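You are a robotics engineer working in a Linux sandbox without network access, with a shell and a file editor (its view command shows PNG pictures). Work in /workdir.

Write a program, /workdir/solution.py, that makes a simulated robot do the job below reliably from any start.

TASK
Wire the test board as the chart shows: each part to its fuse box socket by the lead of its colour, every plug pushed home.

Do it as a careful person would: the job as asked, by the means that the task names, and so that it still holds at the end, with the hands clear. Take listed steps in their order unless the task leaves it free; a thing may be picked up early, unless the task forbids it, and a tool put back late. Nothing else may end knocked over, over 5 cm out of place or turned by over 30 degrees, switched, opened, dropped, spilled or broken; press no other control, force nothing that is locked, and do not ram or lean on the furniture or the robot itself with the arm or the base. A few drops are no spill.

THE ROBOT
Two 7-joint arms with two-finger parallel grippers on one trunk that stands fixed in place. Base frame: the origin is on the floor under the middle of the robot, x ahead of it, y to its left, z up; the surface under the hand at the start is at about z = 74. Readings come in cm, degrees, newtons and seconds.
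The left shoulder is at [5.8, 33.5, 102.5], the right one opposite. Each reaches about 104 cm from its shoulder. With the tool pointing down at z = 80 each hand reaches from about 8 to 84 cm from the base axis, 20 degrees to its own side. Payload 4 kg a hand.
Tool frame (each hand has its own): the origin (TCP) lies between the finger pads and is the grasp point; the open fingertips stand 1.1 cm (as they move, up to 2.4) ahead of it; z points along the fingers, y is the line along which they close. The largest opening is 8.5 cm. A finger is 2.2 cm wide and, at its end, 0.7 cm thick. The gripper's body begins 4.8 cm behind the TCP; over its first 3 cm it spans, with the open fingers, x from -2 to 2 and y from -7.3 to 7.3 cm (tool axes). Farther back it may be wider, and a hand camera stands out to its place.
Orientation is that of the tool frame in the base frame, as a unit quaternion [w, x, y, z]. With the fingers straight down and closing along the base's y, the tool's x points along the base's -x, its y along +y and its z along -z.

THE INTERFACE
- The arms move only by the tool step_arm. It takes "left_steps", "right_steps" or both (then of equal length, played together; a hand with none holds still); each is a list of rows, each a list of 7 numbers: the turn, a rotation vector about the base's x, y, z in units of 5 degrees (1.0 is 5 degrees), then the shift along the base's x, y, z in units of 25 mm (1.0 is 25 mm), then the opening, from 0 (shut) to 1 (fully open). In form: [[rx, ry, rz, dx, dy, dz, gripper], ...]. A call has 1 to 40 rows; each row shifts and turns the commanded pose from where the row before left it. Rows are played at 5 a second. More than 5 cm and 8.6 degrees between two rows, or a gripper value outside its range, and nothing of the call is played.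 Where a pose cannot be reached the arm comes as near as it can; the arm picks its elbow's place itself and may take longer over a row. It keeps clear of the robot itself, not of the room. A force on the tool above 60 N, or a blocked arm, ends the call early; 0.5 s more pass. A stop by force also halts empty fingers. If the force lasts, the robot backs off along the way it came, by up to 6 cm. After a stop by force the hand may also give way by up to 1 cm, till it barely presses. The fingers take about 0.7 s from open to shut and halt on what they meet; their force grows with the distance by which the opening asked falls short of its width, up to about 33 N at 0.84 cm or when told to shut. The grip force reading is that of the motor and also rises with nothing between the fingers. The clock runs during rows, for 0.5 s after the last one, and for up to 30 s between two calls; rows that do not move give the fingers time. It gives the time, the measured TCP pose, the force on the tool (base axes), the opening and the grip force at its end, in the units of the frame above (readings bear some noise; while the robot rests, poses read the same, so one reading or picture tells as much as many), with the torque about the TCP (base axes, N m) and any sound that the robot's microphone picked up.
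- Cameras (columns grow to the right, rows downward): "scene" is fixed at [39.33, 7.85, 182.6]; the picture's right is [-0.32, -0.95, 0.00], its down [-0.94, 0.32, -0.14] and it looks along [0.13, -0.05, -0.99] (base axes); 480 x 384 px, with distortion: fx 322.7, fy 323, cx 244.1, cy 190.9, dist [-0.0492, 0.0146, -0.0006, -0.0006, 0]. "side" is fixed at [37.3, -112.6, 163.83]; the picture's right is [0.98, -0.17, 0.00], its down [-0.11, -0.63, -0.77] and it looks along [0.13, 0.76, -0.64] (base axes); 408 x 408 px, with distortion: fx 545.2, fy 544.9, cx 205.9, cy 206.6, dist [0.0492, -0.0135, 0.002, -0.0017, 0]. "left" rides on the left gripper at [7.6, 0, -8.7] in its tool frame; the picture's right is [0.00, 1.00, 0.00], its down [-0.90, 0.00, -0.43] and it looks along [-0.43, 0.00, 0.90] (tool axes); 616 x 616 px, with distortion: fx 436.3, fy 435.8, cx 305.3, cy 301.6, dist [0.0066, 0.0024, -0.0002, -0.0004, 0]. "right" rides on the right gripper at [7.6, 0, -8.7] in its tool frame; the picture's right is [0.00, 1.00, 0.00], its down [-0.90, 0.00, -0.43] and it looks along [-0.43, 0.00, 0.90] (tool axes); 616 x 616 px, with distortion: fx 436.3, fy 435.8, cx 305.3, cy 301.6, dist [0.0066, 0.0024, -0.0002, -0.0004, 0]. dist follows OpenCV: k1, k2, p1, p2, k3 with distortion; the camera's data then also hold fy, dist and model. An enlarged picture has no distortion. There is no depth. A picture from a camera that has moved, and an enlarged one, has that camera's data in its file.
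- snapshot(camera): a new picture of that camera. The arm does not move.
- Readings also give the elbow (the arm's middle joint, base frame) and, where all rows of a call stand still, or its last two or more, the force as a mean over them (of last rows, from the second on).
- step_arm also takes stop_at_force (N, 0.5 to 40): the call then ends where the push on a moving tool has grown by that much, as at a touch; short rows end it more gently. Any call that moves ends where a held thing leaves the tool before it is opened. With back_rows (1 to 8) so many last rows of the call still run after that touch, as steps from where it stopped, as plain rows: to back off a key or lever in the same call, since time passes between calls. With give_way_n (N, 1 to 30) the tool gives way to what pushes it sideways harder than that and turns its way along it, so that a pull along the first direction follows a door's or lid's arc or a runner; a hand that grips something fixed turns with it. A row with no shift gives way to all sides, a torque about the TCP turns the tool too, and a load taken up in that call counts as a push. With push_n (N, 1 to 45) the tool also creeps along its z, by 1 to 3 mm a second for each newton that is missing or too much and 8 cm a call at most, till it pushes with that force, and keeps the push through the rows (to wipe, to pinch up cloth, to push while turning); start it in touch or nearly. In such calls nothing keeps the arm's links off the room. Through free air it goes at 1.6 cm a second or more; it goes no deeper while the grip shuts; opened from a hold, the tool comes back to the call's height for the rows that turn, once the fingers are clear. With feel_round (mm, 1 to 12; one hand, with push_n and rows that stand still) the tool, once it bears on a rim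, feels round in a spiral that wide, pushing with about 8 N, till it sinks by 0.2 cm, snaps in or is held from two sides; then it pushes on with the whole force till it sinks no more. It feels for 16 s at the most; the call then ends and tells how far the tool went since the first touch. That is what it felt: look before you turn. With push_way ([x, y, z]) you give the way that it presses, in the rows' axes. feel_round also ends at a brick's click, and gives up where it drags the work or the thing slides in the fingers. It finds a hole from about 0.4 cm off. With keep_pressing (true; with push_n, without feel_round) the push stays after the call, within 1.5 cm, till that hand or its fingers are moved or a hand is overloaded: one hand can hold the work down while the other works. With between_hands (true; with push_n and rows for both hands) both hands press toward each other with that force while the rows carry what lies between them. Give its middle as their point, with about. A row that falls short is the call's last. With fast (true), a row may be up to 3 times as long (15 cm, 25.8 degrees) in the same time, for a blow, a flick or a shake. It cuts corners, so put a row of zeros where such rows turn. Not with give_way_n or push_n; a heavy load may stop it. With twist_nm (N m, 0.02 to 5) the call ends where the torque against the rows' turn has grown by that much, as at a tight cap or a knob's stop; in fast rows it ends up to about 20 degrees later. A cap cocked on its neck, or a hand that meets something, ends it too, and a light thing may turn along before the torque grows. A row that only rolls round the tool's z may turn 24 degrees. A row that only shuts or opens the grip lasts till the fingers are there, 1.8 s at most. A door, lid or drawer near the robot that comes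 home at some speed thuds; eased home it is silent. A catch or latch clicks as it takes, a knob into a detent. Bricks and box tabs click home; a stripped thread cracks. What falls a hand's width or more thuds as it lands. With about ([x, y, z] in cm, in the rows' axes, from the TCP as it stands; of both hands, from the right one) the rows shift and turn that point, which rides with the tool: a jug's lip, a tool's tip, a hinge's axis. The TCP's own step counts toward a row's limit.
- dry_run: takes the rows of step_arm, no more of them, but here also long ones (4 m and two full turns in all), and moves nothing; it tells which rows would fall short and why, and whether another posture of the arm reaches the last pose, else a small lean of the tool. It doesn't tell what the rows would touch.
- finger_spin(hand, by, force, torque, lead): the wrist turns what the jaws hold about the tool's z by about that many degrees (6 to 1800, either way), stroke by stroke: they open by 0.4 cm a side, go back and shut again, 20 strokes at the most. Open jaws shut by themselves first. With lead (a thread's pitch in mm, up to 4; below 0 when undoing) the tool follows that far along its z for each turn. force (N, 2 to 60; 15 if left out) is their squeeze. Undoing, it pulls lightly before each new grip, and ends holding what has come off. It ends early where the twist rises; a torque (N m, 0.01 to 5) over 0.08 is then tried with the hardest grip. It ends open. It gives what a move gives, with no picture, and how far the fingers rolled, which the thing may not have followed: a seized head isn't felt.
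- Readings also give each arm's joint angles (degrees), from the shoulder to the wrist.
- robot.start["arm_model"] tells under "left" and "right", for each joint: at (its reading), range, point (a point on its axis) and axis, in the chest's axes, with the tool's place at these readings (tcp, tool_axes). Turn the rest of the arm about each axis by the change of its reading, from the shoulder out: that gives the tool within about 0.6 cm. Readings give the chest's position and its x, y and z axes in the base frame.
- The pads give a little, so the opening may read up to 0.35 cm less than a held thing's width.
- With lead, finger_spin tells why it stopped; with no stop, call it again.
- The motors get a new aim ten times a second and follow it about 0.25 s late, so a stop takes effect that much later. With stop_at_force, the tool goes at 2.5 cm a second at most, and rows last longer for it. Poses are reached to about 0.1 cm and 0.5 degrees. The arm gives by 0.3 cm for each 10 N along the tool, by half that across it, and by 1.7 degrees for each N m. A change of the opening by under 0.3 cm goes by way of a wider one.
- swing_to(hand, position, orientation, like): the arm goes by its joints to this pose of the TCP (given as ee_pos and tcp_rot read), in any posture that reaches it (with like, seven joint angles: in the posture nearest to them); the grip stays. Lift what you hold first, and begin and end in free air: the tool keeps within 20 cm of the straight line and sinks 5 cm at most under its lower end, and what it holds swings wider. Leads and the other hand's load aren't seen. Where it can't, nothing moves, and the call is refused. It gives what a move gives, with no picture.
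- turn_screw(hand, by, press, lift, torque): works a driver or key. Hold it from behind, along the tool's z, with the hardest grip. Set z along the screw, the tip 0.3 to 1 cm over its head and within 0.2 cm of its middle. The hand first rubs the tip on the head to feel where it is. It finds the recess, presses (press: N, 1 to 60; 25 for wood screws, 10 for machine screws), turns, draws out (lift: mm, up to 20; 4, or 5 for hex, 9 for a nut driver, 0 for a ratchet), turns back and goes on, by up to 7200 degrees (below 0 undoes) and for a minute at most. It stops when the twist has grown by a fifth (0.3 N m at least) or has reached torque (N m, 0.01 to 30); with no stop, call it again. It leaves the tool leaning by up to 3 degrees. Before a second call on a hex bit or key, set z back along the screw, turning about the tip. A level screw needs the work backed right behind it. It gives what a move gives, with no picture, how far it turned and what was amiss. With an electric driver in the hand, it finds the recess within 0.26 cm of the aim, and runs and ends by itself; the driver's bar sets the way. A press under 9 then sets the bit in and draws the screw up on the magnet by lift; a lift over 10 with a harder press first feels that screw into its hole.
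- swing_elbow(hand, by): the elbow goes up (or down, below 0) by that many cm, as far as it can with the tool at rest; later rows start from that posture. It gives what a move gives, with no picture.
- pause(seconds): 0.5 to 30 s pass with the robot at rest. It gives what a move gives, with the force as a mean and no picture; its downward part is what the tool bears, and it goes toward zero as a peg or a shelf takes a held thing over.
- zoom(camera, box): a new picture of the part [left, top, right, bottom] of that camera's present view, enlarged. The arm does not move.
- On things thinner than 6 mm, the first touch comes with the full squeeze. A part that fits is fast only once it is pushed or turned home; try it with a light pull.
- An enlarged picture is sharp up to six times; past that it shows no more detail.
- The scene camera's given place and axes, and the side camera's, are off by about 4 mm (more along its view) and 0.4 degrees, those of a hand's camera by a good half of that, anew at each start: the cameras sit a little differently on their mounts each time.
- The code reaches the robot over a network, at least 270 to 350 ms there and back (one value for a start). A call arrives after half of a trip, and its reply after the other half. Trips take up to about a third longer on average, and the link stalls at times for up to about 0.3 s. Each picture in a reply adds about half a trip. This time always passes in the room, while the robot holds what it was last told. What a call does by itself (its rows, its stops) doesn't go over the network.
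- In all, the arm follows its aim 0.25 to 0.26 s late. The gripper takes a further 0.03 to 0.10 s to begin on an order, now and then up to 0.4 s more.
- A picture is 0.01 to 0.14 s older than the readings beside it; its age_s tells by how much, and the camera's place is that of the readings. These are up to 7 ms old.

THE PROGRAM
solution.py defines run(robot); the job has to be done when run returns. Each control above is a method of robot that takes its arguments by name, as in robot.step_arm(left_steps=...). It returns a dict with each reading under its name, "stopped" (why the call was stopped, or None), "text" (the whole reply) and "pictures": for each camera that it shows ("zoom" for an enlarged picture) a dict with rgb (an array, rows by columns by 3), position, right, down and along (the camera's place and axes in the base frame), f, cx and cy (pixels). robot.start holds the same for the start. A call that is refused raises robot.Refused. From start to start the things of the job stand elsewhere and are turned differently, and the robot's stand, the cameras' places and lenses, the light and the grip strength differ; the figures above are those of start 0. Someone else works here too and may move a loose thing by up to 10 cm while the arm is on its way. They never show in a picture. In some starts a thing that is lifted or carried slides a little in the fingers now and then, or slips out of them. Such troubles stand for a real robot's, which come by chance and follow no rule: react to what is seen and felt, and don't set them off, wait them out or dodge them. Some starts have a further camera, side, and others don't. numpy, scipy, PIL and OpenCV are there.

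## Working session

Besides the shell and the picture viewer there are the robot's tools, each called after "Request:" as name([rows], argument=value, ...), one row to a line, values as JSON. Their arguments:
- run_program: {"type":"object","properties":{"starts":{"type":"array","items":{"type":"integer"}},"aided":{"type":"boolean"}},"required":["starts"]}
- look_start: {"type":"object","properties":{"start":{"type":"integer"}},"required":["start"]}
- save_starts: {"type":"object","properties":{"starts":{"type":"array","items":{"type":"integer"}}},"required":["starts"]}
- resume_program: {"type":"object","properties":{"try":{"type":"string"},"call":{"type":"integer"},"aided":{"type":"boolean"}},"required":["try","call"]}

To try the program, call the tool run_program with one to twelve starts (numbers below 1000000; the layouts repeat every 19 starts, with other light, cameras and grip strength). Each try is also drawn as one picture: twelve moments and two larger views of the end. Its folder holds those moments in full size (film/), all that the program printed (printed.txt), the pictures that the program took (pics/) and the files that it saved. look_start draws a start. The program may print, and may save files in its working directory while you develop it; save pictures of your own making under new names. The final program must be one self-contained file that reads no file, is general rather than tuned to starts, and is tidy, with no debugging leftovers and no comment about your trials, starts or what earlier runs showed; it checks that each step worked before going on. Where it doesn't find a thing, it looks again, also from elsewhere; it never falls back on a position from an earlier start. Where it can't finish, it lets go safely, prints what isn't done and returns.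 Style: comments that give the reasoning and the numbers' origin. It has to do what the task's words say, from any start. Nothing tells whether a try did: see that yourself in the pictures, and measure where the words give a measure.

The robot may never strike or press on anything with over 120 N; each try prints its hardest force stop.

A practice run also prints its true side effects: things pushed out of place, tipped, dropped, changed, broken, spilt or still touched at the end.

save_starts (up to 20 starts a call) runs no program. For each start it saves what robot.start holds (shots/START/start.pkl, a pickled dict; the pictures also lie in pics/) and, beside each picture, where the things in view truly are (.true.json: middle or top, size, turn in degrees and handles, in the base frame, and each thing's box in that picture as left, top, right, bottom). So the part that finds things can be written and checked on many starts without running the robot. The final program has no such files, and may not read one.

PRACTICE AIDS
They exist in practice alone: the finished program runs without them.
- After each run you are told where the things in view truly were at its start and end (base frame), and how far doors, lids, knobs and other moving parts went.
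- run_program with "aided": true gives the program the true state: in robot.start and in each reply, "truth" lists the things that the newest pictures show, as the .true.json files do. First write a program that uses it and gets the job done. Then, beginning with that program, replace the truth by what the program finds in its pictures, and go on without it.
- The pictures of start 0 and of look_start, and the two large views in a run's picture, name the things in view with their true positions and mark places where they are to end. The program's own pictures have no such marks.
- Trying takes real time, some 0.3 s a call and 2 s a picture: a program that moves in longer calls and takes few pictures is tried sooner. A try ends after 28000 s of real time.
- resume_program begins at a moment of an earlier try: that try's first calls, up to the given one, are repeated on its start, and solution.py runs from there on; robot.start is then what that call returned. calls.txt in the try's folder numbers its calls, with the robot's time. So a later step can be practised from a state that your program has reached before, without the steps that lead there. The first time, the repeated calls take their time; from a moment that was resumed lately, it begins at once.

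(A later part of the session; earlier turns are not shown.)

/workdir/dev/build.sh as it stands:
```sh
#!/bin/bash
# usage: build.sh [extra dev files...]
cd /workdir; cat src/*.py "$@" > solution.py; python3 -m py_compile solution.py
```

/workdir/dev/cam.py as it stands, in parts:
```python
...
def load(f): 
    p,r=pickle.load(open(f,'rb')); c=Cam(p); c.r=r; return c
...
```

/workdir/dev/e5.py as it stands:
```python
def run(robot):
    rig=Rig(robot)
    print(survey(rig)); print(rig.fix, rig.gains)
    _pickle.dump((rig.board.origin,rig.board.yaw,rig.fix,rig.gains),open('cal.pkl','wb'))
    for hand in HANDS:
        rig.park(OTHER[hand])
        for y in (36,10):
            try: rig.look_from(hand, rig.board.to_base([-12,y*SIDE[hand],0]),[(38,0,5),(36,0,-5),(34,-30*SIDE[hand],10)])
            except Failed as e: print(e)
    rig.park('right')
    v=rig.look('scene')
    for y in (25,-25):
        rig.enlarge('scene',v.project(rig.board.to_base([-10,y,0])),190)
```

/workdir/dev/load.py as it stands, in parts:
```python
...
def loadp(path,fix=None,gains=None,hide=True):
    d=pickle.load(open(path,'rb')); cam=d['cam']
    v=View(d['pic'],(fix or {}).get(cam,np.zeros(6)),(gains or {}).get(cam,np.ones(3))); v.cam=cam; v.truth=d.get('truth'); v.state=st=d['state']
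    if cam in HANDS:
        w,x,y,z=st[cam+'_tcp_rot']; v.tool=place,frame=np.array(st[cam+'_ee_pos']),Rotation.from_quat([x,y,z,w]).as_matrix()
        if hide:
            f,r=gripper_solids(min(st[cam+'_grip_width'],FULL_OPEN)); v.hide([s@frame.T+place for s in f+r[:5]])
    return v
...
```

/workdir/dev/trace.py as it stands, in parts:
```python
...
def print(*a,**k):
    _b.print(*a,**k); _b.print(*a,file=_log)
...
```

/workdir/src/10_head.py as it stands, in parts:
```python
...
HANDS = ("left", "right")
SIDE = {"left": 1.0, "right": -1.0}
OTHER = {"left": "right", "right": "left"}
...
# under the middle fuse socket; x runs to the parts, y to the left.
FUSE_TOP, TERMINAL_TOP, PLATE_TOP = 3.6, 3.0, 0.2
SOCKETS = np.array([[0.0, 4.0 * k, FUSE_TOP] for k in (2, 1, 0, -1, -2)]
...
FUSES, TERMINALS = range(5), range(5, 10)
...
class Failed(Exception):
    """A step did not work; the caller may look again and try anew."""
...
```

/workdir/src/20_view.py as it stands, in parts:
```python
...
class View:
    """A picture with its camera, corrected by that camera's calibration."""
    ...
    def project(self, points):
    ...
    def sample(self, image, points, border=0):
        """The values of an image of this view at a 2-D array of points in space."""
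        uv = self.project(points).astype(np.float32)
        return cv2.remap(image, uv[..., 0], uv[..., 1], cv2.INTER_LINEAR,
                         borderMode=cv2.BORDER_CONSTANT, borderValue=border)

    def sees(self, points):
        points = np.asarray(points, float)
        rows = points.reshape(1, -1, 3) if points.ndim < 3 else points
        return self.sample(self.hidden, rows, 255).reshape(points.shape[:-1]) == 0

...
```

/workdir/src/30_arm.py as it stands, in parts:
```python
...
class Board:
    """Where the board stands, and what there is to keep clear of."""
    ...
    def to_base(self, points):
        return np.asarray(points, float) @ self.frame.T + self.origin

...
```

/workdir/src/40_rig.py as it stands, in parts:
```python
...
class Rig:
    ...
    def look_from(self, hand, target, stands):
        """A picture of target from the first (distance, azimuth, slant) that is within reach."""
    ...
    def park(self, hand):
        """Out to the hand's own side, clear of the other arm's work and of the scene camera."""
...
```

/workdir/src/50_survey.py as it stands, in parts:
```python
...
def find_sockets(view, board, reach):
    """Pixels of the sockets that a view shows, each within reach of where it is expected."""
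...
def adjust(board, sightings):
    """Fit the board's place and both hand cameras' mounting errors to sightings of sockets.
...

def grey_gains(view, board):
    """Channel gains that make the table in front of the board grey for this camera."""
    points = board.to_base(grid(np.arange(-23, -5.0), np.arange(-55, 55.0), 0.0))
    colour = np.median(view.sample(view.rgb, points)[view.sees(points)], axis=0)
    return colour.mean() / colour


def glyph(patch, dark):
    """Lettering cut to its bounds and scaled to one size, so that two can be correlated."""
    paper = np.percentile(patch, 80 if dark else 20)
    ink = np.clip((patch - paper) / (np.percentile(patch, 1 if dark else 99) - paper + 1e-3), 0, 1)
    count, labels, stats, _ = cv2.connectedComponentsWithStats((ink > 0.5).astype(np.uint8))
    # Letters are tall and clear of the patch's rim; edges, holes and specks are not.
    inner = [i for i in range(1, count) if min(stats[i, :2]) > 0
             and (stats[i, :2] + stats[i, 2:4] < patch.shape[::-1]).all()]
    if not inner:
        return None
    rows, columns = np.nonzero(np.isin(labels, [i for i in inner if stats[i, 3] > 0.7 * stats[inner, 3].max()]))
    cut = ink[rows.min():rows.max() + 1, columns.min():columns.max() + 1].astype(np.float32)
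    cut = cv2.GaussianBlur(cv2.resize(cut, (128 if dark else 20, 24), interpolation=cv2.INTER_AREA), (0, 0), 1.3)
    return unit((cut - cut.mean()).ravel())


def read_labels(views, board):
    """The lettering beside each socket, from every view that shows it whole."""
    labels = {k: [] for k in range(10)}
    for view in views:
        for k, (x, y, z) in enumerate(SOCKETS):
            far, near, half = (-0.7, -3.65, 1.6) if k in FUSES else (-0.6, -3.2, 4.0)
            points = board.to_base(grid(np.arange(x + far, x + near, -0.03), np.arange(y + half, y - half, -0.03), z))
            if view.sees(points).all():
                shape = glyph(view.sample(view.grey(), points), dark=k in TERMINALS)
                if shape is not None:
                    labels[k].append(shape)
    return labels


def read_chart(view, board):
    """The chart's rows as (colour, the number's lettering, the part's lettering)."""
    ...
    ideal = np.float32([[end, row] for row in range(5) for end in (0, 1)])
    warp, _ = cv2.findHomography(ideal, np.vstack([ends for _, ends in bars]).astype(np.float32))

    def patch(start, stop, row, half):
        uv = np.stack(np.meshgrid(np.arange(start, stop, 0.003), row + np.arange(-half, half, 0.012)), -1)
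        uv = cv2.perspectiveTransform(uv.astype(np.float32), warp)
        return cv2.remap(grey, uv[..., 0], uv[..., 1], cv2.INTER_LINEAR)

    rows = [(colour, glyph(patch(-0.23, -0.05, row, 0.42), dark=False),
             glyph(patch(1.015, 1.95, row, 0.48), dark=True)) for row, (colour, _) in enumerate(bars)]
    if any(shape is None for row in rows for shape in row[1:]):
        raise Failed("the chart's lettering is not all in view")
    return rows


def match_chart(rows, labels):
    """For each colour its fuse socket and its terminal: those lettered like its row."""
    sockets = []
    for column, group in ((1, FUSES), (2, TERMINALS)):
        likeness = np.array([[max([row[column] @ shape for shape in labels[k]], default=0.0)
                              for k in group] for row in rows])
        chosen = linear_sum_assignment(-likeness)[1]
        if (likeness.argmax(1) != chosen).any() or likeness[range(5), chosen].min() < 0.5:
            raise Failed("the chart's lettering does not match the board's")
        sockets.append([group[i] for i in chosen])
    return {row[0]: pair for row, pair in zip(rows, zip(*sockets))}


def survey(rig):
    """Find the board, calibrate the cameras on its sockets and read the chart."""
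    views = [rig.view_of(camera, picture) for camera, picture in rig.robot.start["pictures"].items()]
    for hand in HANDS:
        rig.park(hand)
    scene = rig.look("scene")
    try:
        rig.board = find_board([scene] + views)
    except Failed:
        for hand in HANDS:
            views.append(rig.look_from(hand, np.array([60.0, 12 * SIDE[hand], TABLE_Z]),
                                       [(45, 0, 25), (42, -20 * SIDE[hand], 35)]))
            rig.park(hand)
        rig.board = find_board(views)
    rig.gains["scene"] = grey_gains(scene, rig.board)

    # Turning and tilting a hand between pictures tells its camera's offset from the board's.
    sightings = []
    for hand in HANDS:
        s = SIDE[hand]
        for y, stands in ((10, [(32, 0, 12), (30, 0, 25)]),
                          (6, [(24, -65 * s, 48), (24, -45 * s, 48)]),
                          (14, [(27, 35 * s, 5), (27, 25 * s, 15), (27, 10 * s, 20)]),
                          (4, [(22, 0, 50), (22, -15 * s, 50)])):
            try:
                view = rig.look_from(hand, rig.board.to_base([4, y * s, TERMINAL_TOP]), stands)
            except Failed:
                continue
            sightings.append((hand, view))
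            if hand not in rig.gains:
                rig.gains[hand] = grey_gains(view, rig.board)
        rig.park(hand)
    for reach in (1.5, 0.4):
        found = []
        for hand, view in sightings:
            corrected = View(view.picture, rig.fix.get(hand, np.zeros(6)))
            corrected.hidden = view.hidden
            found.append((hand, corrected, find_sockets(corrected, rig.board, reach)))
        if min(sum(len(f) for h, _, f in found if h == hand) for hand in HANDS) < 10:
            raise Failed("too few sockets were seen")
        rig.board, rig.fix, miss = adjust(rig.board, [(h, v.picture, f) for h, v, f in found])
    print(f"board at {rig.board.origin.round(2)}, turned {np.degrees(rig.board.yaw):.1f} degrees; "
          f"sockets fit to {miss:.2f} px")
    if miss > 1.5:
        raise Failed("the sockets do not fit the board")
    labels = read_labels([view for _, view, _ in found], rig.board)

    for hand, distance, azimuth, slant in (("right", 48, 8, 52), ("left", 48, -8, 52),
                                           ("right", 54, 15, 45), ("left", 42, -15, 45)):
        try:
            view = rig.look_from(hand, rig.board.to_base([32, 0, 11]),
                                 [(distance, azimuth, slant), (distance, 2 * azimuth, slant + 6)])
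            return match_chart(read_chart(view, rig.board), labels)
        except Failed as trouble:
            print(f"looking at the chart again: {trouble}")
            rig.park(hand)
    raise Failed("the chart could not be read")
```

```bash
cd /workdir && sed -i 's/^FUSE_TOP, TERMINAL_TOP, PLATE_TOP = 3.6, 3.0, 0.2/FUSE_TOP, TERMINAL_TOP, PLATE_TOP = 3.7, 3.1, 0.2/' src/10_head.py && python3 - <<'EOF'
p='/workdir/src/50_survey.py'; s=open(p).read()
s=s.replace('''    def patch(start, stop, row, half):
        uv = np.stack(np.meshgrid(np.arange(start, stop, 0.003), row + np.arange(-half, half, 0.012)), -1)''','''    def patch(start, stop, top, bottom):
        uv = np.stack(np.meshgrid(np.arange(start, stop, 0.003), np.arange(top, bottom, 0.012)), -1)''')
s=s.replace('''glyph(patch(-0.23, -0.05, row, 0.42), dark=False),
             glyph(patch(1.015, 1.95, row, 0.48), dark=True))''','''glyph(patch(-0.23, -0.05, row - 0.64, row + 0.2), dark=False),
             glyph(patch(1.015, 2.0, row - 0.5, row + 0.45), dark=True))''')
s=s.replace("(-0.7, -3.65, 1.6) if k in FUSES else (-0.6, -3.2, 4.0)","(-1.2, -3.65, 1.4) if k in FUSES else (-0.6, -3.2, 4.1)")
open(p,'w').write(s)
EOF
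cat > /tmp/t2.py <<'EOF'
exec(open('/workdir/dev/load.py').read())
runs={1:(57,0.03,74.17,.005),11:(46.87,9.89,73.97,0),17:(67.04,-4.85,74.25,.005),2:(51.91,-9.84,74.21,0)}
P=[]
_g=glyph
def glyph(patch,dark):
    r=_g(patch,dark); P.append((patch,r is not None)); return r
imgs=[]
for s,b in runs.items():
    b=Board(*b); fix={}
    al=sorted(glob.glob(f'/workdir/runs/007_start{s}/p*.pkl')); fs=al[1:9]
    for reach in (1.5,.4):
        vs=[loadp(f,fix) for f in fs]
        found=[(v.cam,v.picture,find_sockets(v,b,reach)) for v in vs]
        b,fix,miss=adjust(b,found)
    gains={'left':grey_gains(vs[0],b),'right':grey_gains(vs[4],b)}
    L=read_labels(vs,b); print(s,b.origin,[len(x) for k,x in L.items()],gains)
    for f in al[9:]:
        P.clear()
        try:
            rows=read_chart(loadp(f,fix,gains),b)
            m=[]
            for col,group in ((1,FUSES),(2,TERMINALS)):
                lk=np.array([[max([r[col]@sh for sh in L[k]],default=0) for k in group] for r in rows]); srt=np.sort(lk,1); m+=[srt[:,-1].min(),(srt[:,-1]-srt[:,-2]).min()]
            print('  ',np.array(m),match_chart(rows,L))
        except Failed as e: print('  ',e,[ok for _,ok in P])
        if len(P)==10: imgs.append(np.vstack([P[2*i][0][:70,:60] for i in range(5)]))
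cv2.imwrite('/workdir/v/m.png',np.hstack(imgs).astype(np.uint8))
EOF
python3 /tmp/t2.py
```

```text
1 [57.    0.03 74.07] [4, 5, 6, 6, 6, 2, 5, 8, 5, 2] {'left': array([0.88, 1.01, 1.15]), 'right': array([0.9 , 0.99, 1.14])}
   [0.96 0.2  0.98 0.7 ] {'green': (0, 6), 'blue': (1, 5), 'yellow': (2, 8), 'orange': (3, 7), 'red': (4, 9)}
   [0.98 0.2  0.98 0.7 ] {'green': (0, 6), 'blue': (1, 5), 'yellow': (2, 8), 'orange': (3, 7), 'red': (4, 9)}
   [0.94 0.2  0.98 0.7 ] {'green': (0, 6), 'blue': (1, 5), 'yellow': (2, 8), 'orange': (3, 7), 'red': (4, 9)}
   [0.73 0.04 0.99 0.71] {'green': (0, 6), 'blue': (1, 5), 'yellow': (2, 8), 'orange': (3, 7), 'red': (4, 9)}
11 [46.86  9.88 73.88] [4, 4, 5, 5, 5, 2, 5, 7, 5, 2] {'left': array([0.88, 0.98, 1.18]), 'right': array([0.87, 0.97, 1.21])}
   [0.96 0.43 0.96 0.71] {'green': (0, 6), 'blue': (1, 5), 'yellow': (2, 8), 'orange': (3, 7), 'red': (4, 9)}
   the chart's lettering is not all in view [False, True, False, True, True, True, False, True, False, True]
   [0.95 0.42 0.95 0.69] {'green': (0, 6), 'blue': (1, 5), 'yellow': (2, 8), 'orange': (3, 7), 'red': (4, 9)}
   the chart's lettering is not all in view [False, True, False, True, False, True, True, True, True, True]
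17 [67.05 -4.86 74.13] [4, 6, 7, 6, 4, 2, 5, 6, 5, 2] {'left': array([0.85, 1.  , 1.21]), 'right': array([0.85, 1.01, 1.19])}
   the chart's lettering is not all in view [False, True, True, True, True, True, False, True, False, True]
   [0.98 0.41 0.98 0.73] {'green': (0, 6), 'blue': (1, 5), 'yellow': (2, 8), 'orange': (3, 7), 'red': (4, 9)}
   the chart's lettering is not all in view [True, True, True, True, False, True, False, True, False, True]
   [0.98 0.43 0.99 0.73] {'green': (0, 6), 'blue': (1, 5), 'yellow': (2, 8), 'orange': (3, 7), 'red': (4, 9)}
2 [51.91 -9.85 74.09] [5, 6, 5, 6, 6, 2, 5, 7, 5, 2] {'left': array([0.85, 0.99, 1.25]), 'right': array([0.83, 0.99, 1.27])}
   [0.98 0.18 0.97 0.73] {'green': (0, 6), 'blue': (1, 5), 'yellow': (2, 8), 'orange': (3, 7), 'red': (4, 9)}
   [0.98 0.19 0.97 0.71] {'green': (0, 6), 'blue': (1, 5), 'yellow': (2, 8), 'orange': (3, 7), 'red': (4, 9)}
   the chart's lettering is not all in view [True, True, True, True, False, True, True, True, False, True]
   the chart's lettering is not all in view [False, True, True, True, True, True, True, True, True, True]
```

View /workdir/v/m.png

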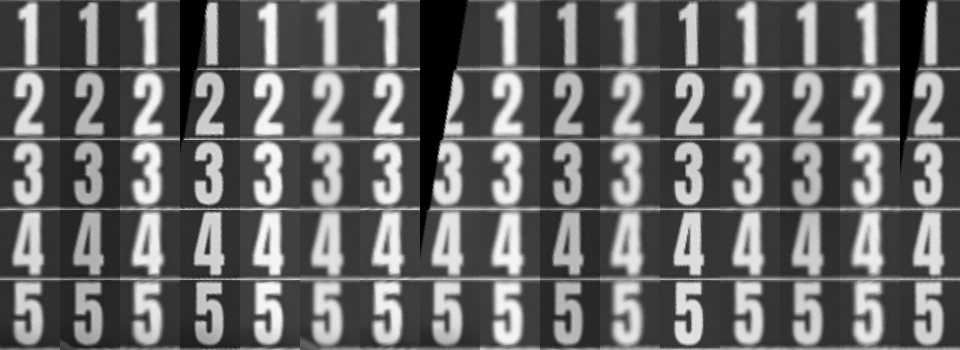

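```bash
cd /workdir && python3 - <<'EOF'
p='/workdir/src/50_survey.py'; s=open(p).read()
s=s.replace('''    paper = np.percentile(patch, 80 if dark else 20)
    ink = np.clip((patch - paper) / (np.percentile(patch, 1 if dark else 99) - paper + 1e-3), 0, 1)
''','''    # Taking the background line by line drops edges that run right across the patch.
    ink = -patch if dark else patch
    ink = ink - np.percentile(ink, 20, axis=1, keepdims=True)
    ink = np.clip(ink / (np.percentile(ink, 99) + 1e-3), 0, 1)
''')
s=s.replace("row - 0.64, row + 0.2)","row - 0.68, row + 0.24)")
s=s.replace("likeness[range(5), chosen].min() < 0.5","likeness[range(5), chosen].min() < 0.7")
open(p,'w').write(s)
EOF
python3 /tmp/t2.py
```

```text
1 [57.    0.03 74.07] [6, 6, 6, 5, 6, 2, 5, 8, 5, 2] {'left': array([0.88, 1.01, 1.15]), 'right': array([0.9 , 0.99, 1.14])}
   [0.98 0.48 0.98 0.73] {'green': (0, 6), 'blue': (1, 5), 'yellow': (2, 8), 'orange': (3, 7), 'red': (4, 9)}
   [0.98 0.47 0.98 0.72] {'green': (0, 6), 'blue': (1, 5), 'yellow': (2, 8), 'orange': (3, 7), 'red': (4, 9)}
   [0.96 0.46 0.98 0.72] {'green': (0, 6), 'blue': (1, 5), 'yellow': (2, 8), 'orange': (3, 7), 'red': (4, 9)}
   [0.72 0.06 0.99 0.73] {'green': (0, 6), 'blue': (1, 5), 'yellow': (2, 8), 'orange': (3, 7), 'red': (4, 9)}
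11 [46.86  9.88 73.88] [6, 5, 6, 5, 5, 2, 5, 7, 5, 2] {'left': array([0.88, 0.98, 1.18]), 'right': array([0.87, 0.97, 1.21])}
   [0.98 0.39 0.96 0.72] {'green': (0, 6), 'blue': (1, 5), 'yellow': (2, 8), 'orange': (3, 7), 'red': (4, 9)}
   [0.98 0.36 0.97 0.71] {'green': (0, 6), 'blue': (1, 5), 'yellow': (2, 8), 'orange': (3, 7), 'red': (4, 9)}
   [0.99 0.38 0.95 0.69] {'green': (0, 6), 'blue': (1, 5), 'yellow': (2, 8), 'orange': (3, 7), 'red': (4, 9)}
   the chart's lettering is not all in view [False, True, False, True, False, True, True, True, True, True]
17 [67.05 -4.86 74.13] [5, 7, 7, 6, 5, 3, 5, 6, 5, 2] {'left': array([0.85, 1.  , 1.21]), 'right': array([0.85, 1.01, 1.19])}
   the chart's lettering does not match the board's [True, True, True, True, True, True, True, True, True, True]
   [0.99 0.44 0.98 0.73] {'green': (0, 6), 'blue': (1, 5), 'yellow': (2, 8), 'orange': (3, 7), 'red': (4, 9)}
   [0.98 0.4  0.97 0.74] {'green': (0, 6), 'blue': (1, 5), 'yellow': (2, 8), 'orange': (3, 7), 'red': (4, 9)}
   [0.98 0.43 0.98 0.73] {'green': (0, 6), 'blue': (1, 5), 'yellow': (2, 8), 'orange': (3, 7), 'red': (4, 9)}
2 [51.91 -9.85 74.09] [6, 6, 6, 6, 6, 2, 5, 7, 5, 2] {'left': array([0.85, 0.99, 1.25]), 'right': array([0.83, 0.99, 1.27])}
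   [0.99 0.43 0.97 0.73] {'green': (0, 6), 'blue': (1, 5), 'yellow': (2, 8), 'orange': (3, 7), 'red': (4, 9)}
   [0.98 0.45 0.97 0.72] {'green': (0, 6), 'blue': (1, 5), 'yellow': (2, 8), 'orange': (3, 7), 'red': (4, 9)}
   [0.98 0.43 0.98 0.71] {'green': (0, 6), 'blue': (1, 5), 'yellow': (2, 8), 'orange': (3, 7), 'red': (4, 9)}
   the chart's lettering is not all in view [False, True, False, True, True, True, True, True, True, True]
```

```bash
cd /workdir && python3 - <<'EOF'
p='/workdir/src/50_survey.py'; s=open(p).read()
s=s.replace('''    if not inner:
        return None
    rows, columns = np.nonzero(np.isin(labels, [i for i in inner if stats[i, 3] > 0.7 * stats[inner, 3].max()]))''','''    tallest = max(stats[inner, 3], default=0)
    if tallest < 0.2 * len(patch):
        return None
    rows, columns = np.nonzero(np.isin(labels, [i for i in inner if stats[i, 3] > 0.7 * tallest]))''')
s=s.replace("(ink > 0.5).astype(np.uint8))","(ink > 0.55).astype(np.uint8), connectivity=4)")
s=s.replace("row - 0.68, row + 0.24)","row - 0.75, row + 0.3)")
s=s.replace('''(("right", 48, 8, 52), ("left", 48, -8, 52),
                                           ("right", 54, 15, 45), ("left", 42, -15, 45))''','''(("right", 50, 8, 50), ("right", 54, 15, 45),
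                                           ("left", 50, -8, 50), ("left", 56, -15, 45))''')
s=s.replace('''                                 [(distance, azimuth, slant), (distance, 2 * azimuth, slant + 6)])
            return match_chart(read_chart(view, rig.board), labels)
        except Failed as trouble:
            print(f"looking at the chart again: {trouble}")
            rig.park(hand)''','''                                 [(distance, azimuth, slant), (distance, 2 * azimuth, slant + 6)])
            return match_chart(read_chart(view, rig.board), labels)
        except Failed as trouble:
            print(f"looking at the chart again: {trouble}")''')
s=s.replace('''        try:
            view = rig.look_from(hand, rig.board.to_base([32, 0, 11]),''','''        try:
            rig.park(OTHER[hand])
            view = rig.look_from(hand, rig.board.to_base([32, 0, 11]),''')
s=s.replace('''    for hand in HANDS:
        s = SIDE[hand]
        for y, stands''','''    for hand in HANDS:
        s = SIDE[hand]
        rig.park(OTHER[hand])
        for y, stands''')
s=s.replace('''                rig.gains[hand] = grey_gains(view, rig.board)
        rig.park(hand)
''','''                rig.gains[hand] = grey_gains(view, rig.board)
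''')
s=s.replace('''((10, [(32, 0, 12), (30, 0, 25)]),
                          (6, [(24, -65 * s, 48), (24, -45 * s, 48)]),
                          (14, [(27, 35 * s, 5), (27, 25 * s, 15), (27, 10 * s, 20)]),
                          (4, [(22, 0, 50), (22, -15 * s, 50)]))''','''((14, [(27, 35 * s, 5), (27, 25 * s, 15), (27, 10 * s, 20)]),
                          (10, [(32, 0, 12), (30, 0, 25)]),
                          (4, [(22, 0, 50), (22, -15 * s, 50)]),
                          (6, [(24, -65 * s, 48), (24, -45 * s, 48)]))''')
s=s.replace('''            if hand not in rig.gains:
                rig.gains[hand] = grey_gains(view, rig.board)
''','''        rig.gains[hand] = grey_gains([view for h, view in sightings if h == hand], rig.board)
''')
s=s.replace("grey_gains(scene, rig.board)","grey_gains([scene], rig.board)")
s=s.replace('''def grey_gains(view, board):''','''def grey_gains(views, board):''')
s=s.replace('''    colour = np.median(view.sample(view.rgb, points)[view.sees(points)], axis=0)
''','''    samples = np.vstack([np.empty((0, 3))] + [v.sample(v.rgb, points)[v.sees(points)] for v in views])
    if len(samples) < 20:
        raise Failed("the table is not in view")
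    colour = np.median(samples, axis=0)
''')
open(p,'w').write(s)
EOF
sed -i "s/grey_gains(vs\[0\],b)/grey_gains(vs[:4],b)/; s/grey_gains(vs\[4\],b)/grey_gains(vs[4:],b)/" /tmp/t2.py; python3 /tmp/t2.py | cut -c1-120; dev/build.sh dev/trace.py dev/e5.py
```

```text
1 [57.    0.03 74.07] [6, 6, 6, 5, 6, 2, 5, 8, 5, 2] {'left': array([0.89, 1.01, 1.13]), 'right': array([0.89, 0.99, 1.1
   [0.97 0.48 0.98 0.73] {'green': (0, 6), 'blue': (1, 5), 'yellow': (2, 8), 'orange': (3, 7), 'red': (4, 9)}
   [0.97 0.48 0.97 0.73] {'green': (0, 6), 'blue': (1, 5), 'yellow': (2, 8), 'orange': (3, 7), 'red': (4, 9)}
   [0.95 0.47 0.97 0.72] {'green': (0, 6), 'blue': (1, 5), 'yellow': (2, 8), 'orange': (3, 7), 'red': (4, 9)}
   [0.73 0.08 0.97 0.72] {'green': (0, 6), 'blue': (1, 5), 'yellow': (2, 8), 'orange': (3, 7), 'red': (4, 9)}
11 [46.86  9.88 73.88] [6, 6, 6, 5, 5, 2, 5, 7, 5, 2] {'left': array([0.9 , 0.97, 1.17]), 'right': array([0.87, 0.97, 1.
   [0.96 0.42 0.96 0.71] {'green': (0, 6), 'blue': (1, 5), 'yellow': (2, 8), 'orange': (3, 7), 'red': (4, 9)}
   [0.96 0.4  0.97 0.72] {'green': (0, 6), 'blue': (1, 5), 'yellow': (2, 8), 'orange': (3, 7), 'red': (4, 9)}
   [0.97 0.41 0.97 0.72] {'green': (0, 6), 'blue': (1, 5), 'yellow': (2, 8), 'orange': (3, 7), 'red': (4, 9)}
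   the chart's lettering is not all in view [False, True, False, True, False, True, True, True, True, True]
17 [67.05 -4.86 74.13] [5, 7, 7, 6, 5, 3, 5, 6, 5, 2] {'left': array([0.87, 1.  , 1.18]), 'right': array([0.84, 1.01, 1.
   the chart's lettering does not match the board's [True, True, True, True, True, True, True, True, True, True]
   [0.99 0.45 0.98 0.73] {'green': (0, 6), 'blue': (1, 5), 'yellow': (2, 8), 'orange': (3, 7), 'red': (4, 9)}
   [0.98 0.45 0.97 0.73] {'green': (0, 6), 'blue': (1, 5), 'yellow': (2, 8), 'orange': (3, 7), 'red': (4, 9)}
   [0.99 0.47 0.99 0.74] {'green': (0, 6), 'blue': (1, 5), 'yellow': (2, 8), 'orange': (3, 7), 'red': (4, 9)}
2 [51.91 -9.85 74.09] [6, 6, 6, 6, 6, 2, 5, 7, 5, 1] {'left': array([0.86, 0.98, 1.22]), 'right': array([0.83, 0.99, 1.2
   [0.99 0.43 0.96 0.7 ] {'green': (0, 6), 'blue': (1, 5), 'yellow': (2, 8), 'orange': (3, 7), 'red': (4, 9)}
   [0.99 0.44 0.96 0.68] {'green': (0, 6), 'blue': (1, 5), 'yellow': (2, 8), 'orange': (3, 7), 'red': (4, 9)}
   [0.99 0.43 0.97 0.71] {'green': (0, 6), 'blue': (1, 5), 'yellow': (2, 8), 'orange': (3, 7), 'red': (4, 9)}
   the chart's lettering does not match the board's [True, True, True, True, True, True, True, True, True, True]
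```

Request:
run_program(starts=[10,15,8], aided=true)

```text
start 10: the program ran to its end; ended at 95 s after 38 calls; force stops 0; side effects: none; picture: runs/008_start10/film.png
truly, at the start (base frame, cm): blue lead middle [42.6, 15.7, 74.3]; blue bullet plug middle [43.9, 32.9, 74.6], turned 175.0 degrees; blue bullet plug middle [41.3, -1.4, 74.6], turned -4.0 degrees; green lead middle [50.7, -25.2, 74.3]; green bullet plug middle [50.3, -8.0, 74.6], turned 2.0 degrees; green bullet plug middle [50.9, -42.4, 74.6], turned -180.0 degrees; orange lead middle [37.2, 6.1, 74.3]; orange bullet plug middle [37.9, 23.2, 74.6], turned 177.0 degrees; orange bullet plug middle [36.7, -11.1, 74.6], turned -1.0 degrees; yellow lead middle [49.1, 16.9, 74.3]; yellow bullet plug middle [49.0, 34.1, 74.6], turned -180.0 degrees; yellow bullet plug middle [49.4, -0.3, 74.6], turned 1.0 degrees; red lead middle [35.6, -21.9, 74.3]; red bullet plug middle [35.6, -4.7, 74.6], turned 0.0 degrees; red bullet plug middle [35.4, -39.1, 74.6], turned 179.0 degrees
truly, at the end (base frame, cm): blue lead middle [42.6, 15.7, 74.3]; blue bullet plug middle [43.9, 32.9, 74.6], turned 175.0 degrees; blue bullet plug middle [41.3, -1.4, 74.6], turned -4.0 degrees; green lead middle [50.7, -25.2, 74.3]; green bullet plug middle [50.3, -8.0, 74.6], turned 2.0 degrees; green bullet plug middle [50.9, -42.4, 74.6], turned -180.0 degrees; orange lead middle [37.2, 6.1, 74.3]; orange bullet plug middle [37.9, 23.2, 74.6], turned 177.0 degrees; orange bullet plug middle [36.7, -11.1, 74.6], turned -1.0 degrees; yellow lead middle [49.1, 16.9, 74.3]; yellow bullet plug middle [49.0, 34.1, 74.6], turned -180.0 degrees; yellow bullet plug middle [49.4, -0.3, 74.6], turned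 1.0 degrees; red lead middle [35.6, -21.9, 74.3]; red bullet plug middle [35.6, -4.7, 74.6], turned 0.0 degrees; red bullet plug middle [35.4, -39.1, 74.6], turned 179.0 degrees
board at [ 56.79 -10.11  73.9 ], turned -0.1 degrees; sockets fit to 0.29 px
{'green': (0, 6), 'blue': (1, 5), 'yellow': (2, 8), 'orange': (3, 7), 'red': (4, 9)}
{'left': array([ 0.01, -0.  , -0.  , -0.29, -0.5 ,  0.37]), 'right': array([-0.  ,  0.  , -0.  ,  0.33, -0.17, -0.09])} {'scene': array([0.86, 1.02, 1.17]), 'left': array([0.91, 0.99, 1.12]), 'right': array([0.91, 1.  , 1.12])}

start 15: the program ran to its end; ended at 93 s after 38 calls; force stops 0; side effects: none; picture: runs/008_start15/film.png
truly, at the start (base frame, cm): blue lead middle [36.2, 14.2, 74.3]; blue bullet plug middle [39.9, 31.0, 74.6], turned 167.0 degrees; blue bullet plug middle [32.6, -2.5, 74.6], turned -12.0 degrees; green lead middle [44.9, -19.2, 74.3]; green bullet plug middle [43.1, -2.2, 74.7], turned 8.0 degrees; green bullet plug middle [47.0, -36.3, 74.7], turned -178.0 degrees; orange lead middle [40.7, 22.6, 74.3]; orange bullet plug middle [46.6, 38.8, 74.6], turned 160.0 degrees; orange bullet plug middle [35.0, 6.4, 74.6], turned -19.0 degrees; yellow lead middle [40.9, 27.2, 74.4]; yellow bullet plug middle [40.5, 44.4, 74.6], turned -179.0 degrees; yellow bullet plug middle [41.7, 10.1, 74.6], turned 1.0 degrees; red lead middle [41.7, -28.0, 74.3]; red bullet plug middle [46.8, -11.6, 75.0], turned -11.0 degrees; red bullet plug middle [37.4, -44.7, 74.7], turned 164.0 degrees
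truly, at the end (base frame, cm): blue lead middle [36.2, 14.2, 74.3]; blue bullet plug middle [39.9, 31.0, 74.6], turned 167.0 degrees; blue bullet plug middle [32.6, -2.5, 74.6], turned -12.0 degrees; green lead middle [44.9, -19.2, 74.3]; green bullet plug middle [43.1, -2.2, 74.7], turned 8.0 degrees; green bullet plug middle [47.0, -36.3, 74.7], turned -178.0 degrees; orange lead middle [40.7, 22.6, 74.3]; orange bullet plug middle [46.6, 38.8, 74.6], turned 160.0 degrees; orange bullet plug middle [35.0, 6.4, 74.6], turned -19.0 degrees; yellow lead middle [40.9, 27.2, 74.4]; yellow bullet plug middle [40.5, 44.4, 74.6], turned -179.0 degrees; yellow bullet plug middle [41.7, 10.1, 74.6], turned 1.0 degrees; red lead middle [41.7, -28.0, 74.3]; red bullet plug middle [46.8, -11.6, 75.0], turned -11.0 degrees; red bullet plug middle [37.4, -44.7, 74.7], turned 164.0 degrees
board at [52.02  0.05 74.1 ], turned 0.3 degrees; sockets fit to 0.25 px
{'green': (0, 6), 'blue': (1, 5), 'yellow': (2, 8), 'orange': (3, 7), 'red': (4, 9)}
{'left': array([-0.  , -0.01,  0.  , -0.12,  0.21, -0.17]), 'right': array([-0.  ,  0.  ,  0.01,  0.  , -0.1 ,  0.14])} {'scene': array([0.92, 0.99, 1.1 ]), 'left': array([0.9 , 0.99, 1.13]), 'right': array([0.9 , 0.99, 1.15])}

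start 8: the program ran to its end; ended at 95 s after 41 calls; force stops 0; side effects: none; picture: runs/008_start8/film.png
truly, at the start (base frame, cm): blue lead middle [37.4, 17.0, 74.3]; blue bullet plug middle [38.3, 34.2, 74.6], turned 177.0 degrees; blue bullet plug middle [36.6, -0.1, 74.6], turned -2.0 degrees; green lead middle [33.0, -23.0, 74.3]; green bullet plug middle [32.1, -5.9, 74.6], turned 3.0 degrees; green bullet plug middle [33.7, -40.2, 74.6], turned -179.0 degrees; orange lead middle [41.9, 27.3, 74.3]; orange bullet plug middle [40.4, 44.4, 74.6], turned 7.0 degrees; orange bullet plug middle [41.7, 10.1, 74.6], turned 175.0 degrees; yellow lead middle [44.3, 7.5, 74.3]; yellow bullet plug middle [44.7, 24.6, 74.6], turned 178.0 degrees; yellow bullet plug middle [43.9, -9.7, 74.6], turned -2.0 degrees; red lead middle [37.1, -17.3, 74.3]; red bullet plug middle [39.7, -0.5, 74.6], turned -2.0 degrees; red bullet plug middle [31.2, -33.4, 74.6], turned 151.0 degrees; wiring chart middle [87.5, 1.1, 87.3], turned -88.0 degrees
truly, at the end (base frame, cm): blue lead middle [37.4, 17.0, 74.3]; blue bullet plug middle [38.3, 34.2, 74.6], turned 177.0 degrees; blue bullet plug middle [36.6, -0.1, 74.6], turned -2.0 degrees; green lead middle [33.0, -23.0, 74.3]; green bullet plug middle [32.1, -5.9, 74.6], turned 3.0 degrees; green bullet plug middle [33.7, -40.2, 74.6], turned -179.0 degrees; orange lead middle [41.9, 27.3, 74.3]; orange bullet plug middle [40.4, 44.4, 74.6], turned 7.0 degrees; orange bullet plug middle [41.7, 10.1, 74.6], turned 175.0 degrees; yellow lead middle [44.3, 7.5, 74.3]; yellow bullet plug middle [44.7, 24.6, 74.6], turned 178.0 degrees; yellow bullet plug middle [43.9, -9.7, 74.6], turned -2.0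 degrees; red lead middle [37.1, -17.3, 74.3]; red bullet plug middle [39.7, -0.5, 74.6], turned -2.0 degrees; red bullet plug middle [31.2, -33.4, 74.6], turned 151.0 degrees
board at [51.99 -4.93 74.05], turned 0.3 degrees; sockets fit to 0.18 px
{'green': (0, 6), 'blue': (1, 5), 'yellow': (2, 8), 'orange': (3, 7), 'red': (4, 9)}
{'left': array([-0.  ,  0.  ,  0.  ,  0.24,  0.25, -0.26]), 'right': array([-0.  ,  0.  ,  0.  , -0.09,  0.09,  0.09])} {'scene': array([0.89, 1.  , 1.14]), 'left': array([0.87, 1.01, 1.17]), 'right': array([0.88, 1.  , 1.16])}
```

```bash
cd /workdir && cat > /tmp/t5.py <<'EOF'
exec(open('/workdir/dev/load.py').read())
ims=[]
for s in (15,10):
    o,yaw,fix,gains=pickle.load(open(f'/workdir/runs/008_start{s}/cal.pkl','rb'))
    fs=sorted(glob.glob(f'/workdir/runs/008_start{s}/p*.pkl'))[-7:]
    print(fs)
    ims+= [cv2.resize(loadp(f).rgb,(500,500)) for f in ([fs[0],fs[2],fs[3]] if s==15 else [fs[3],fs[5],fs[6]])]
    print([loadp(f).rgb.shape for f in fs])
cv2.imwrite('/workdir/v/m.png',np.vstack([np.hstack(ims[:3]),np.hstack(ims[3:])])[...,::-1])
EOF
python3 /tmp/t5.py | tail -1; tail -22 runs/008_start15/trace.txt | cut -c1-130
```

```text
[(616, 616, 3), (616, 616, 3), (616, 616, 3), (616, 616, 3), (384, 480, 3), (384, 480, 3), (384, 480, 3)]
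       #20 t=55.3 swing  R [53.4, -11.71, 89.75] J [-2, 30, -15, 110, 138, -29, 90] w 8.53 F [-0.8, 0.3, 0.3] dJ 1   
       #21 t=55.3 snaps right    
board at [52.02  0.05 74.1 ], turned 0.3 degrees; sockets fit to 0.25 px
       #22 t=62.4 swing  R [63.75, -5.31, 114.69] J [4, 24, -47, 82, 58, 53, 121] w 8.53 F [0.1, 0.2, 0.3] dJ 1   
       #23 t=64.0 swing  R [57.11, -3.65, 114.2] J [6, 24, -51, 78, 46, 65, 125] w 8.53 F [-0.1, -0.1, 0.5] dJ 2   
       #24 t=64.0 snaps right    
{'green': (0, 6), 'blue': (1, 5), 'yellow': (2, 8), 'orange': (3, 7), 'red': (4, 9)}
{'left': array([-0.  , -0.01,  0.  , -0.12,  0.21, -0.17]), 'right': array([-0.  ,  0.  ,  0.01,  0.  , -0.1 ,  0.14])} {'scene': 
       #25 t=69.6 swing  R [35.97, -49.97, 103.96] J [-83, 14, -65, 100, 13, 74, 145] w 8.53 F [0.1, 0.6, 0.3] dJ 1   
       #26 t=72.1 swing  L [42.34, 35.97, 102.0] J [-50, 39, -80, 90, 33, 92, 147] w 8.5 F [-0.8, -0.4, 0.4] dJ 1   
       #27 t=72.1 snaps left    
       #28 t=75.6 swing  L [42.45, 10.02, 101.99] J [-6, 38, -64, 79, 25, 89, 124] w 8.5 F [-0.9, 0.0, 1.0] dJ 0   
       #29 t=75.6 snaps left    
       #30 t=80.5 swing  L [36.0, 50.03, 103.96] J [-82, 15, -64, 100, 14, 74, 144] w 8.5 F [0.5, -0.4, 0.0] dJ 2   
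       #31 t=83.0 swing  R [42.56, -36.15, 101.95] J [-49, 39, -80, 90, 33, 93, 148] w 8.53 F [1.0, -0.4, -0.3] dJ 1   
       #32 t=83.0 snaps right    
       #33 t=86.4 swing  R [42.4, -10.17, 101.98] J [-6, 38, -64, 79, 25, 89, 124] w 8.53 F [0.2, -1.3, 0.5] dJ 1   
       #34 t=86.4 snaps right    
       #35 t=91.3 swing  R [35.97, -50.01, 104.0] J [-82, 15, -64, 100, 14, 74, 145] w 8.53 F [0.3, -0.4, 0.2] dJ 1   
       #36 t=91.3 snaps scene    
       #37 t=91.3 zoom scene    
       #38 t=91.3 zoom scene    
```

View /workdir/v/m.png

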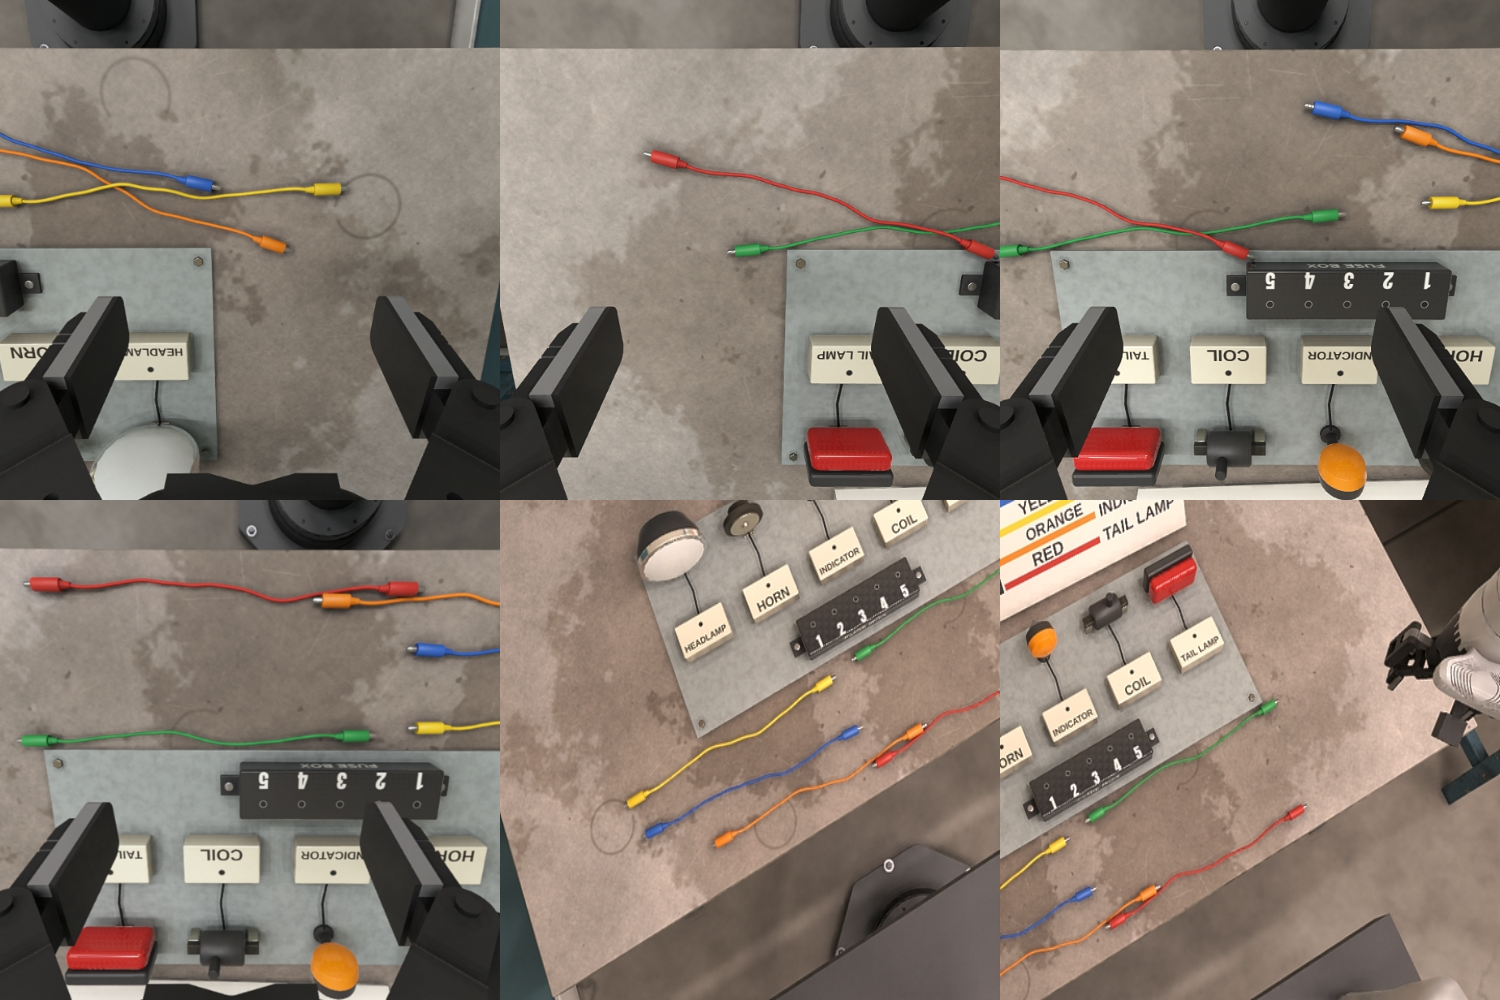

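```bash
cd /workdir && cat > /tmp/t6.py <<'EOF'
exec(open('/workdir/dev/load.py').read())
spread=np.tile([0.004]*3+[0.25]*3,2)
for s in (10,15,8):
    o,yaw,fix,gains=pickle.load(open(f'/workdir/runs/008_start{s}/cal.pkl','rb')); b=Board(*o,yaw)
    fs=sorted(glob.glob(f'/workdir/runs/008_start{s}/p*.pkl'))[1:9]
    vs=[loadp(f,fix) for f in fs]
    found=[(v.cam,v.picture,find_sockets(v,b,.4)) for v in vs]
    for v,(h,p,f) in zip(vs,found):
        r=v.project(b.sockets[list(f)])-list(f.values()); print('   ',h,len(f),'mean',r.mean(0),'sd',r.std(0),'age',p.get('age_s'),'cam-vs-state',((np.array(p['position'])-v.tool[0])@v.tool[1]), p['f'],p['cx'],p['cy'])
    for zs in (None,0.02):
        def res(v):
            P=Board(*v[:4]).sockets; fx=dict(zip(HANDS,v[4:].reshape(2,6)))
            return np.concatenate([v[4:]/spread,[(v[2]-74)/(zs or 100)]]+[((View(p,fx[h]).project(P[list(f)])-list(f.values()))/0.3).ravel() for h,p,f in found])
        f=least_squares(res,np.r_[o,yaw,np.zeros(12)],x_scale='jac'); sd=np.sqrt(np.diag(np.linalg.inv(f.jac.T@f.jac)))
        k=np.r_[1,1,1,57.3,np.tile([57.3]*3+[1]*3,2)]
        print(s,f.x*k,'\n   sd',sd*k, np.median(np.abs(f.fun))*.3)
EOF
python3 /tmp/t6.py
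```

```text
    left 5 mean [ 0.79 -0.15] sd [0.22 0.18] age 0.051 cam-vs-state [ 7.63  0.04 -8.79] 436.3 305.3 301.6
    left 8 mean [-0.15  0.07] sd [0.15 0.13] age 0.02 cam-vs-state [ 7.64 -0.   -8.77] 436.3 305.3 301.6
    left 6 mean [-0.74 -0.38] sd [0.43 0.16] age 0.05 cam-vs-state [ 7.55  0.03 -8.84] 436.3 305.3 301.6
    left 9 mean [0.25 0.95] sd [0.3  1.12] age 0.039 cam-vs-state [ 7.54 -0.05 -8.74] 436.3 305.3 301.6
    right 5 mean [-0.37 -0.11] sd [0.19 0.11] age 0.03 cam-vs-state [ 7.53 -0.23 -8.83] 436.3 305.3 301.6
    right 9 mean [0.37 0.04] sd [0.12 0.06] age 0.052 cam-vs-state [ 7.65 -0.18 -8.79] 436.3 305.3 301.6
    right 7 mean [ 0.26 -0.19] sd [0.21 0.14] age 0.041 cam-vs-state [ 7.58 -0.21 -8.81] 436.3 305.3 301.6
    right 9 mean [-0.51  0.25] sd [0.1  0.34] age 0.047 cam-vs-state [ 7.72  0.02 -8.85] 436.3 305.3 301.6
10 [ 56.8  -10.09  73.9   -0.09   0.57  -0.31  -0.17  -0.3   -0.46   0.37  -0.16   0.02  -0.19   0.34  -0.15  -0.08] 
   sd [0.   0.   0.01 0.03 0.03 0.03 0.03 0.01 0.02 0.01 0.03 0.03 0.03 0.01 0.02 0.01] 0.357869098443075
10 [ 56.8  -10.09  73.92  -0.08   0.53  -0.3   -0.17  -0.3   -0.43   0.36  -0.19   0.01  -0.19   0.34  -0.12  -0.09] 
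   sd [0.   0.   0.01 0.03 0.03 0.03 0.03 0.01 0.02 0.01 0.03 0.03 0.03 0.01 0.02 0.01] 0.3556095422684393
    left 5 mean [0.14 0.13] sd [0.28 0.12] age 0.088 cam-vs-state [ 7.57 -0.03 -8.8 ] 436.3 305.3 301.6
    left 8 mean [0.07 0.17] sd [0.19 0.1 ] age 0.084 cam-vs-state [ 7.53 -0.03 -8.81] 436.3 305.3 301.6
    left 6 mean [-0.22  0.17] sd [0.26 0.1 ] age 0.091 cam-vs-state [ 7.46  0.02 -8.74] 436.3 305.3 301.6
    left 9 mean [ 0.   -0.68] sd [0.19 0.39] age 0.094 cam-vs-state [ 7.46  0.06 -8.76] 436.3 305.3 301.6
    right 5 mean [0.34 0.02] sd [0.07 0.06] age 0.113 cam-vs-state [ 7.51  0.17 -8.78] 436.3 305.3 301.6
    right 9 mean [-0.47 -0.23] sd [0.11 0.04] age 0.106 cam-vs-state [ 7.4   0.11 -8.8 ] 436.3 305.3 301.6
    right 7 mean [-0.1   0.26] sd [0.25 0.3 ] age 0.086 cam-vs-state [ 7.4   0.09 -8.67] 436.3 305.3 301.6
    right 9 mean [0.28 0.08] sd [0.06 0.34] age 0.09 cam-vs-state [ 7.37 -0.1  -8.66] 436.3 305.3 301.6
15 [52.02  0.04 74.1   0.35 -0.05 -0.3   0.17 -0.13  0.19 -0.17 -0.06  0.15  0.32  0.   -0.1   0.14] 
   sd [0.   0.   0.01 0.03 0.04 0.03 0.03 0.01 0.02 0.01 0.03 0.03 0.03 0.01 0.02 0.01] 0.2768803397083843
15 [52.01  0.04 74.08  0.35 -0.01 -0.31  0.17 -0.14  0.16 -0.16 -0.03  0.15  0.32  0.   -0.13  0.15] 
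   sd [0.   0.   0.01 0.03 0.03 0.03 0.03 0.01 0.02 0.01 0.03 0.03 0.03 0.01 0.02 0.01] 0.2684775276767084
    left 5 mean [-0.23 -0.11] sd [0.02 0.09] age 0.047 cam-vs-state [ 7.57  0.   -8.81] 436.3 305.3 301.6
    left 8 mean [0.   0.09] sd [0.05 0.05] age 0.021 cam-vs-state [ 7.53 -0.04 -8.78] 436.3 305.3 301.6
    left 6 mean [0.23 0.29] sd [0.25 0.09] age 0.024 cam-vs-state [ 7.48 -0.   -8.71] 436.3 305.3 301.6
    left 9 mean [ 0.01 -0.35] sd [0.25 0.38] age 0.035 cam-vs-state [ 7.52  0.02 -8.73] 436.3 305.3 301.6
    right 5 mean [-0.06  0.32] sd [0.02 0.07] age 0.02 cam-vs-state [ 7.49  0.08 -8.83] 436.3 305.3 301.6
    right 8 mean [-0.19 -0.23] sd [0.05 0.03] age 0.018 cam-vs-state [ 7.42  0.06 -8.74] 436.3 305.3 301.6
    right 6 mean [0.08 0.04] sd [0.2 0.2] age 0.027 cam-vs-state [ 7.43  0.07 -8.66] 436.3 305.3 301.6
    right 9 mean [0.19 0.01] sd [0.15 0.13] age 0.025 cam-vs-state [ 7.44 -0.12 -8.68] 436.3 305.3 301.6
8 [51.99 -4.94 74.05  0.28 -0.24  0.18  0.1   0.24  0.25 -0.27 -0.08  0.09  0.24 -0.09  0.09  0.09] 
   sd [0.   0.   0.01 0.03 0.04 0.03 0.03 0.02 0.02 0.01 0.04 0.03 0.03 0.01 0.02 0.01] 0.2007475025822032
8 [51.99 -4.94 74.04  0.28 -0.23  0.18  0.1   0.24  0.24 -0.26 -0.06  0.09  0.24 -0.09  0.08  0.1 ] 
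   sd [0.   0.   0.01 0.03 0.03 0.03 0.03 0.02 0.02 0.01 0.03 0.03 0.03 0.01 0.02 0.01] 0.19353070736519842
```

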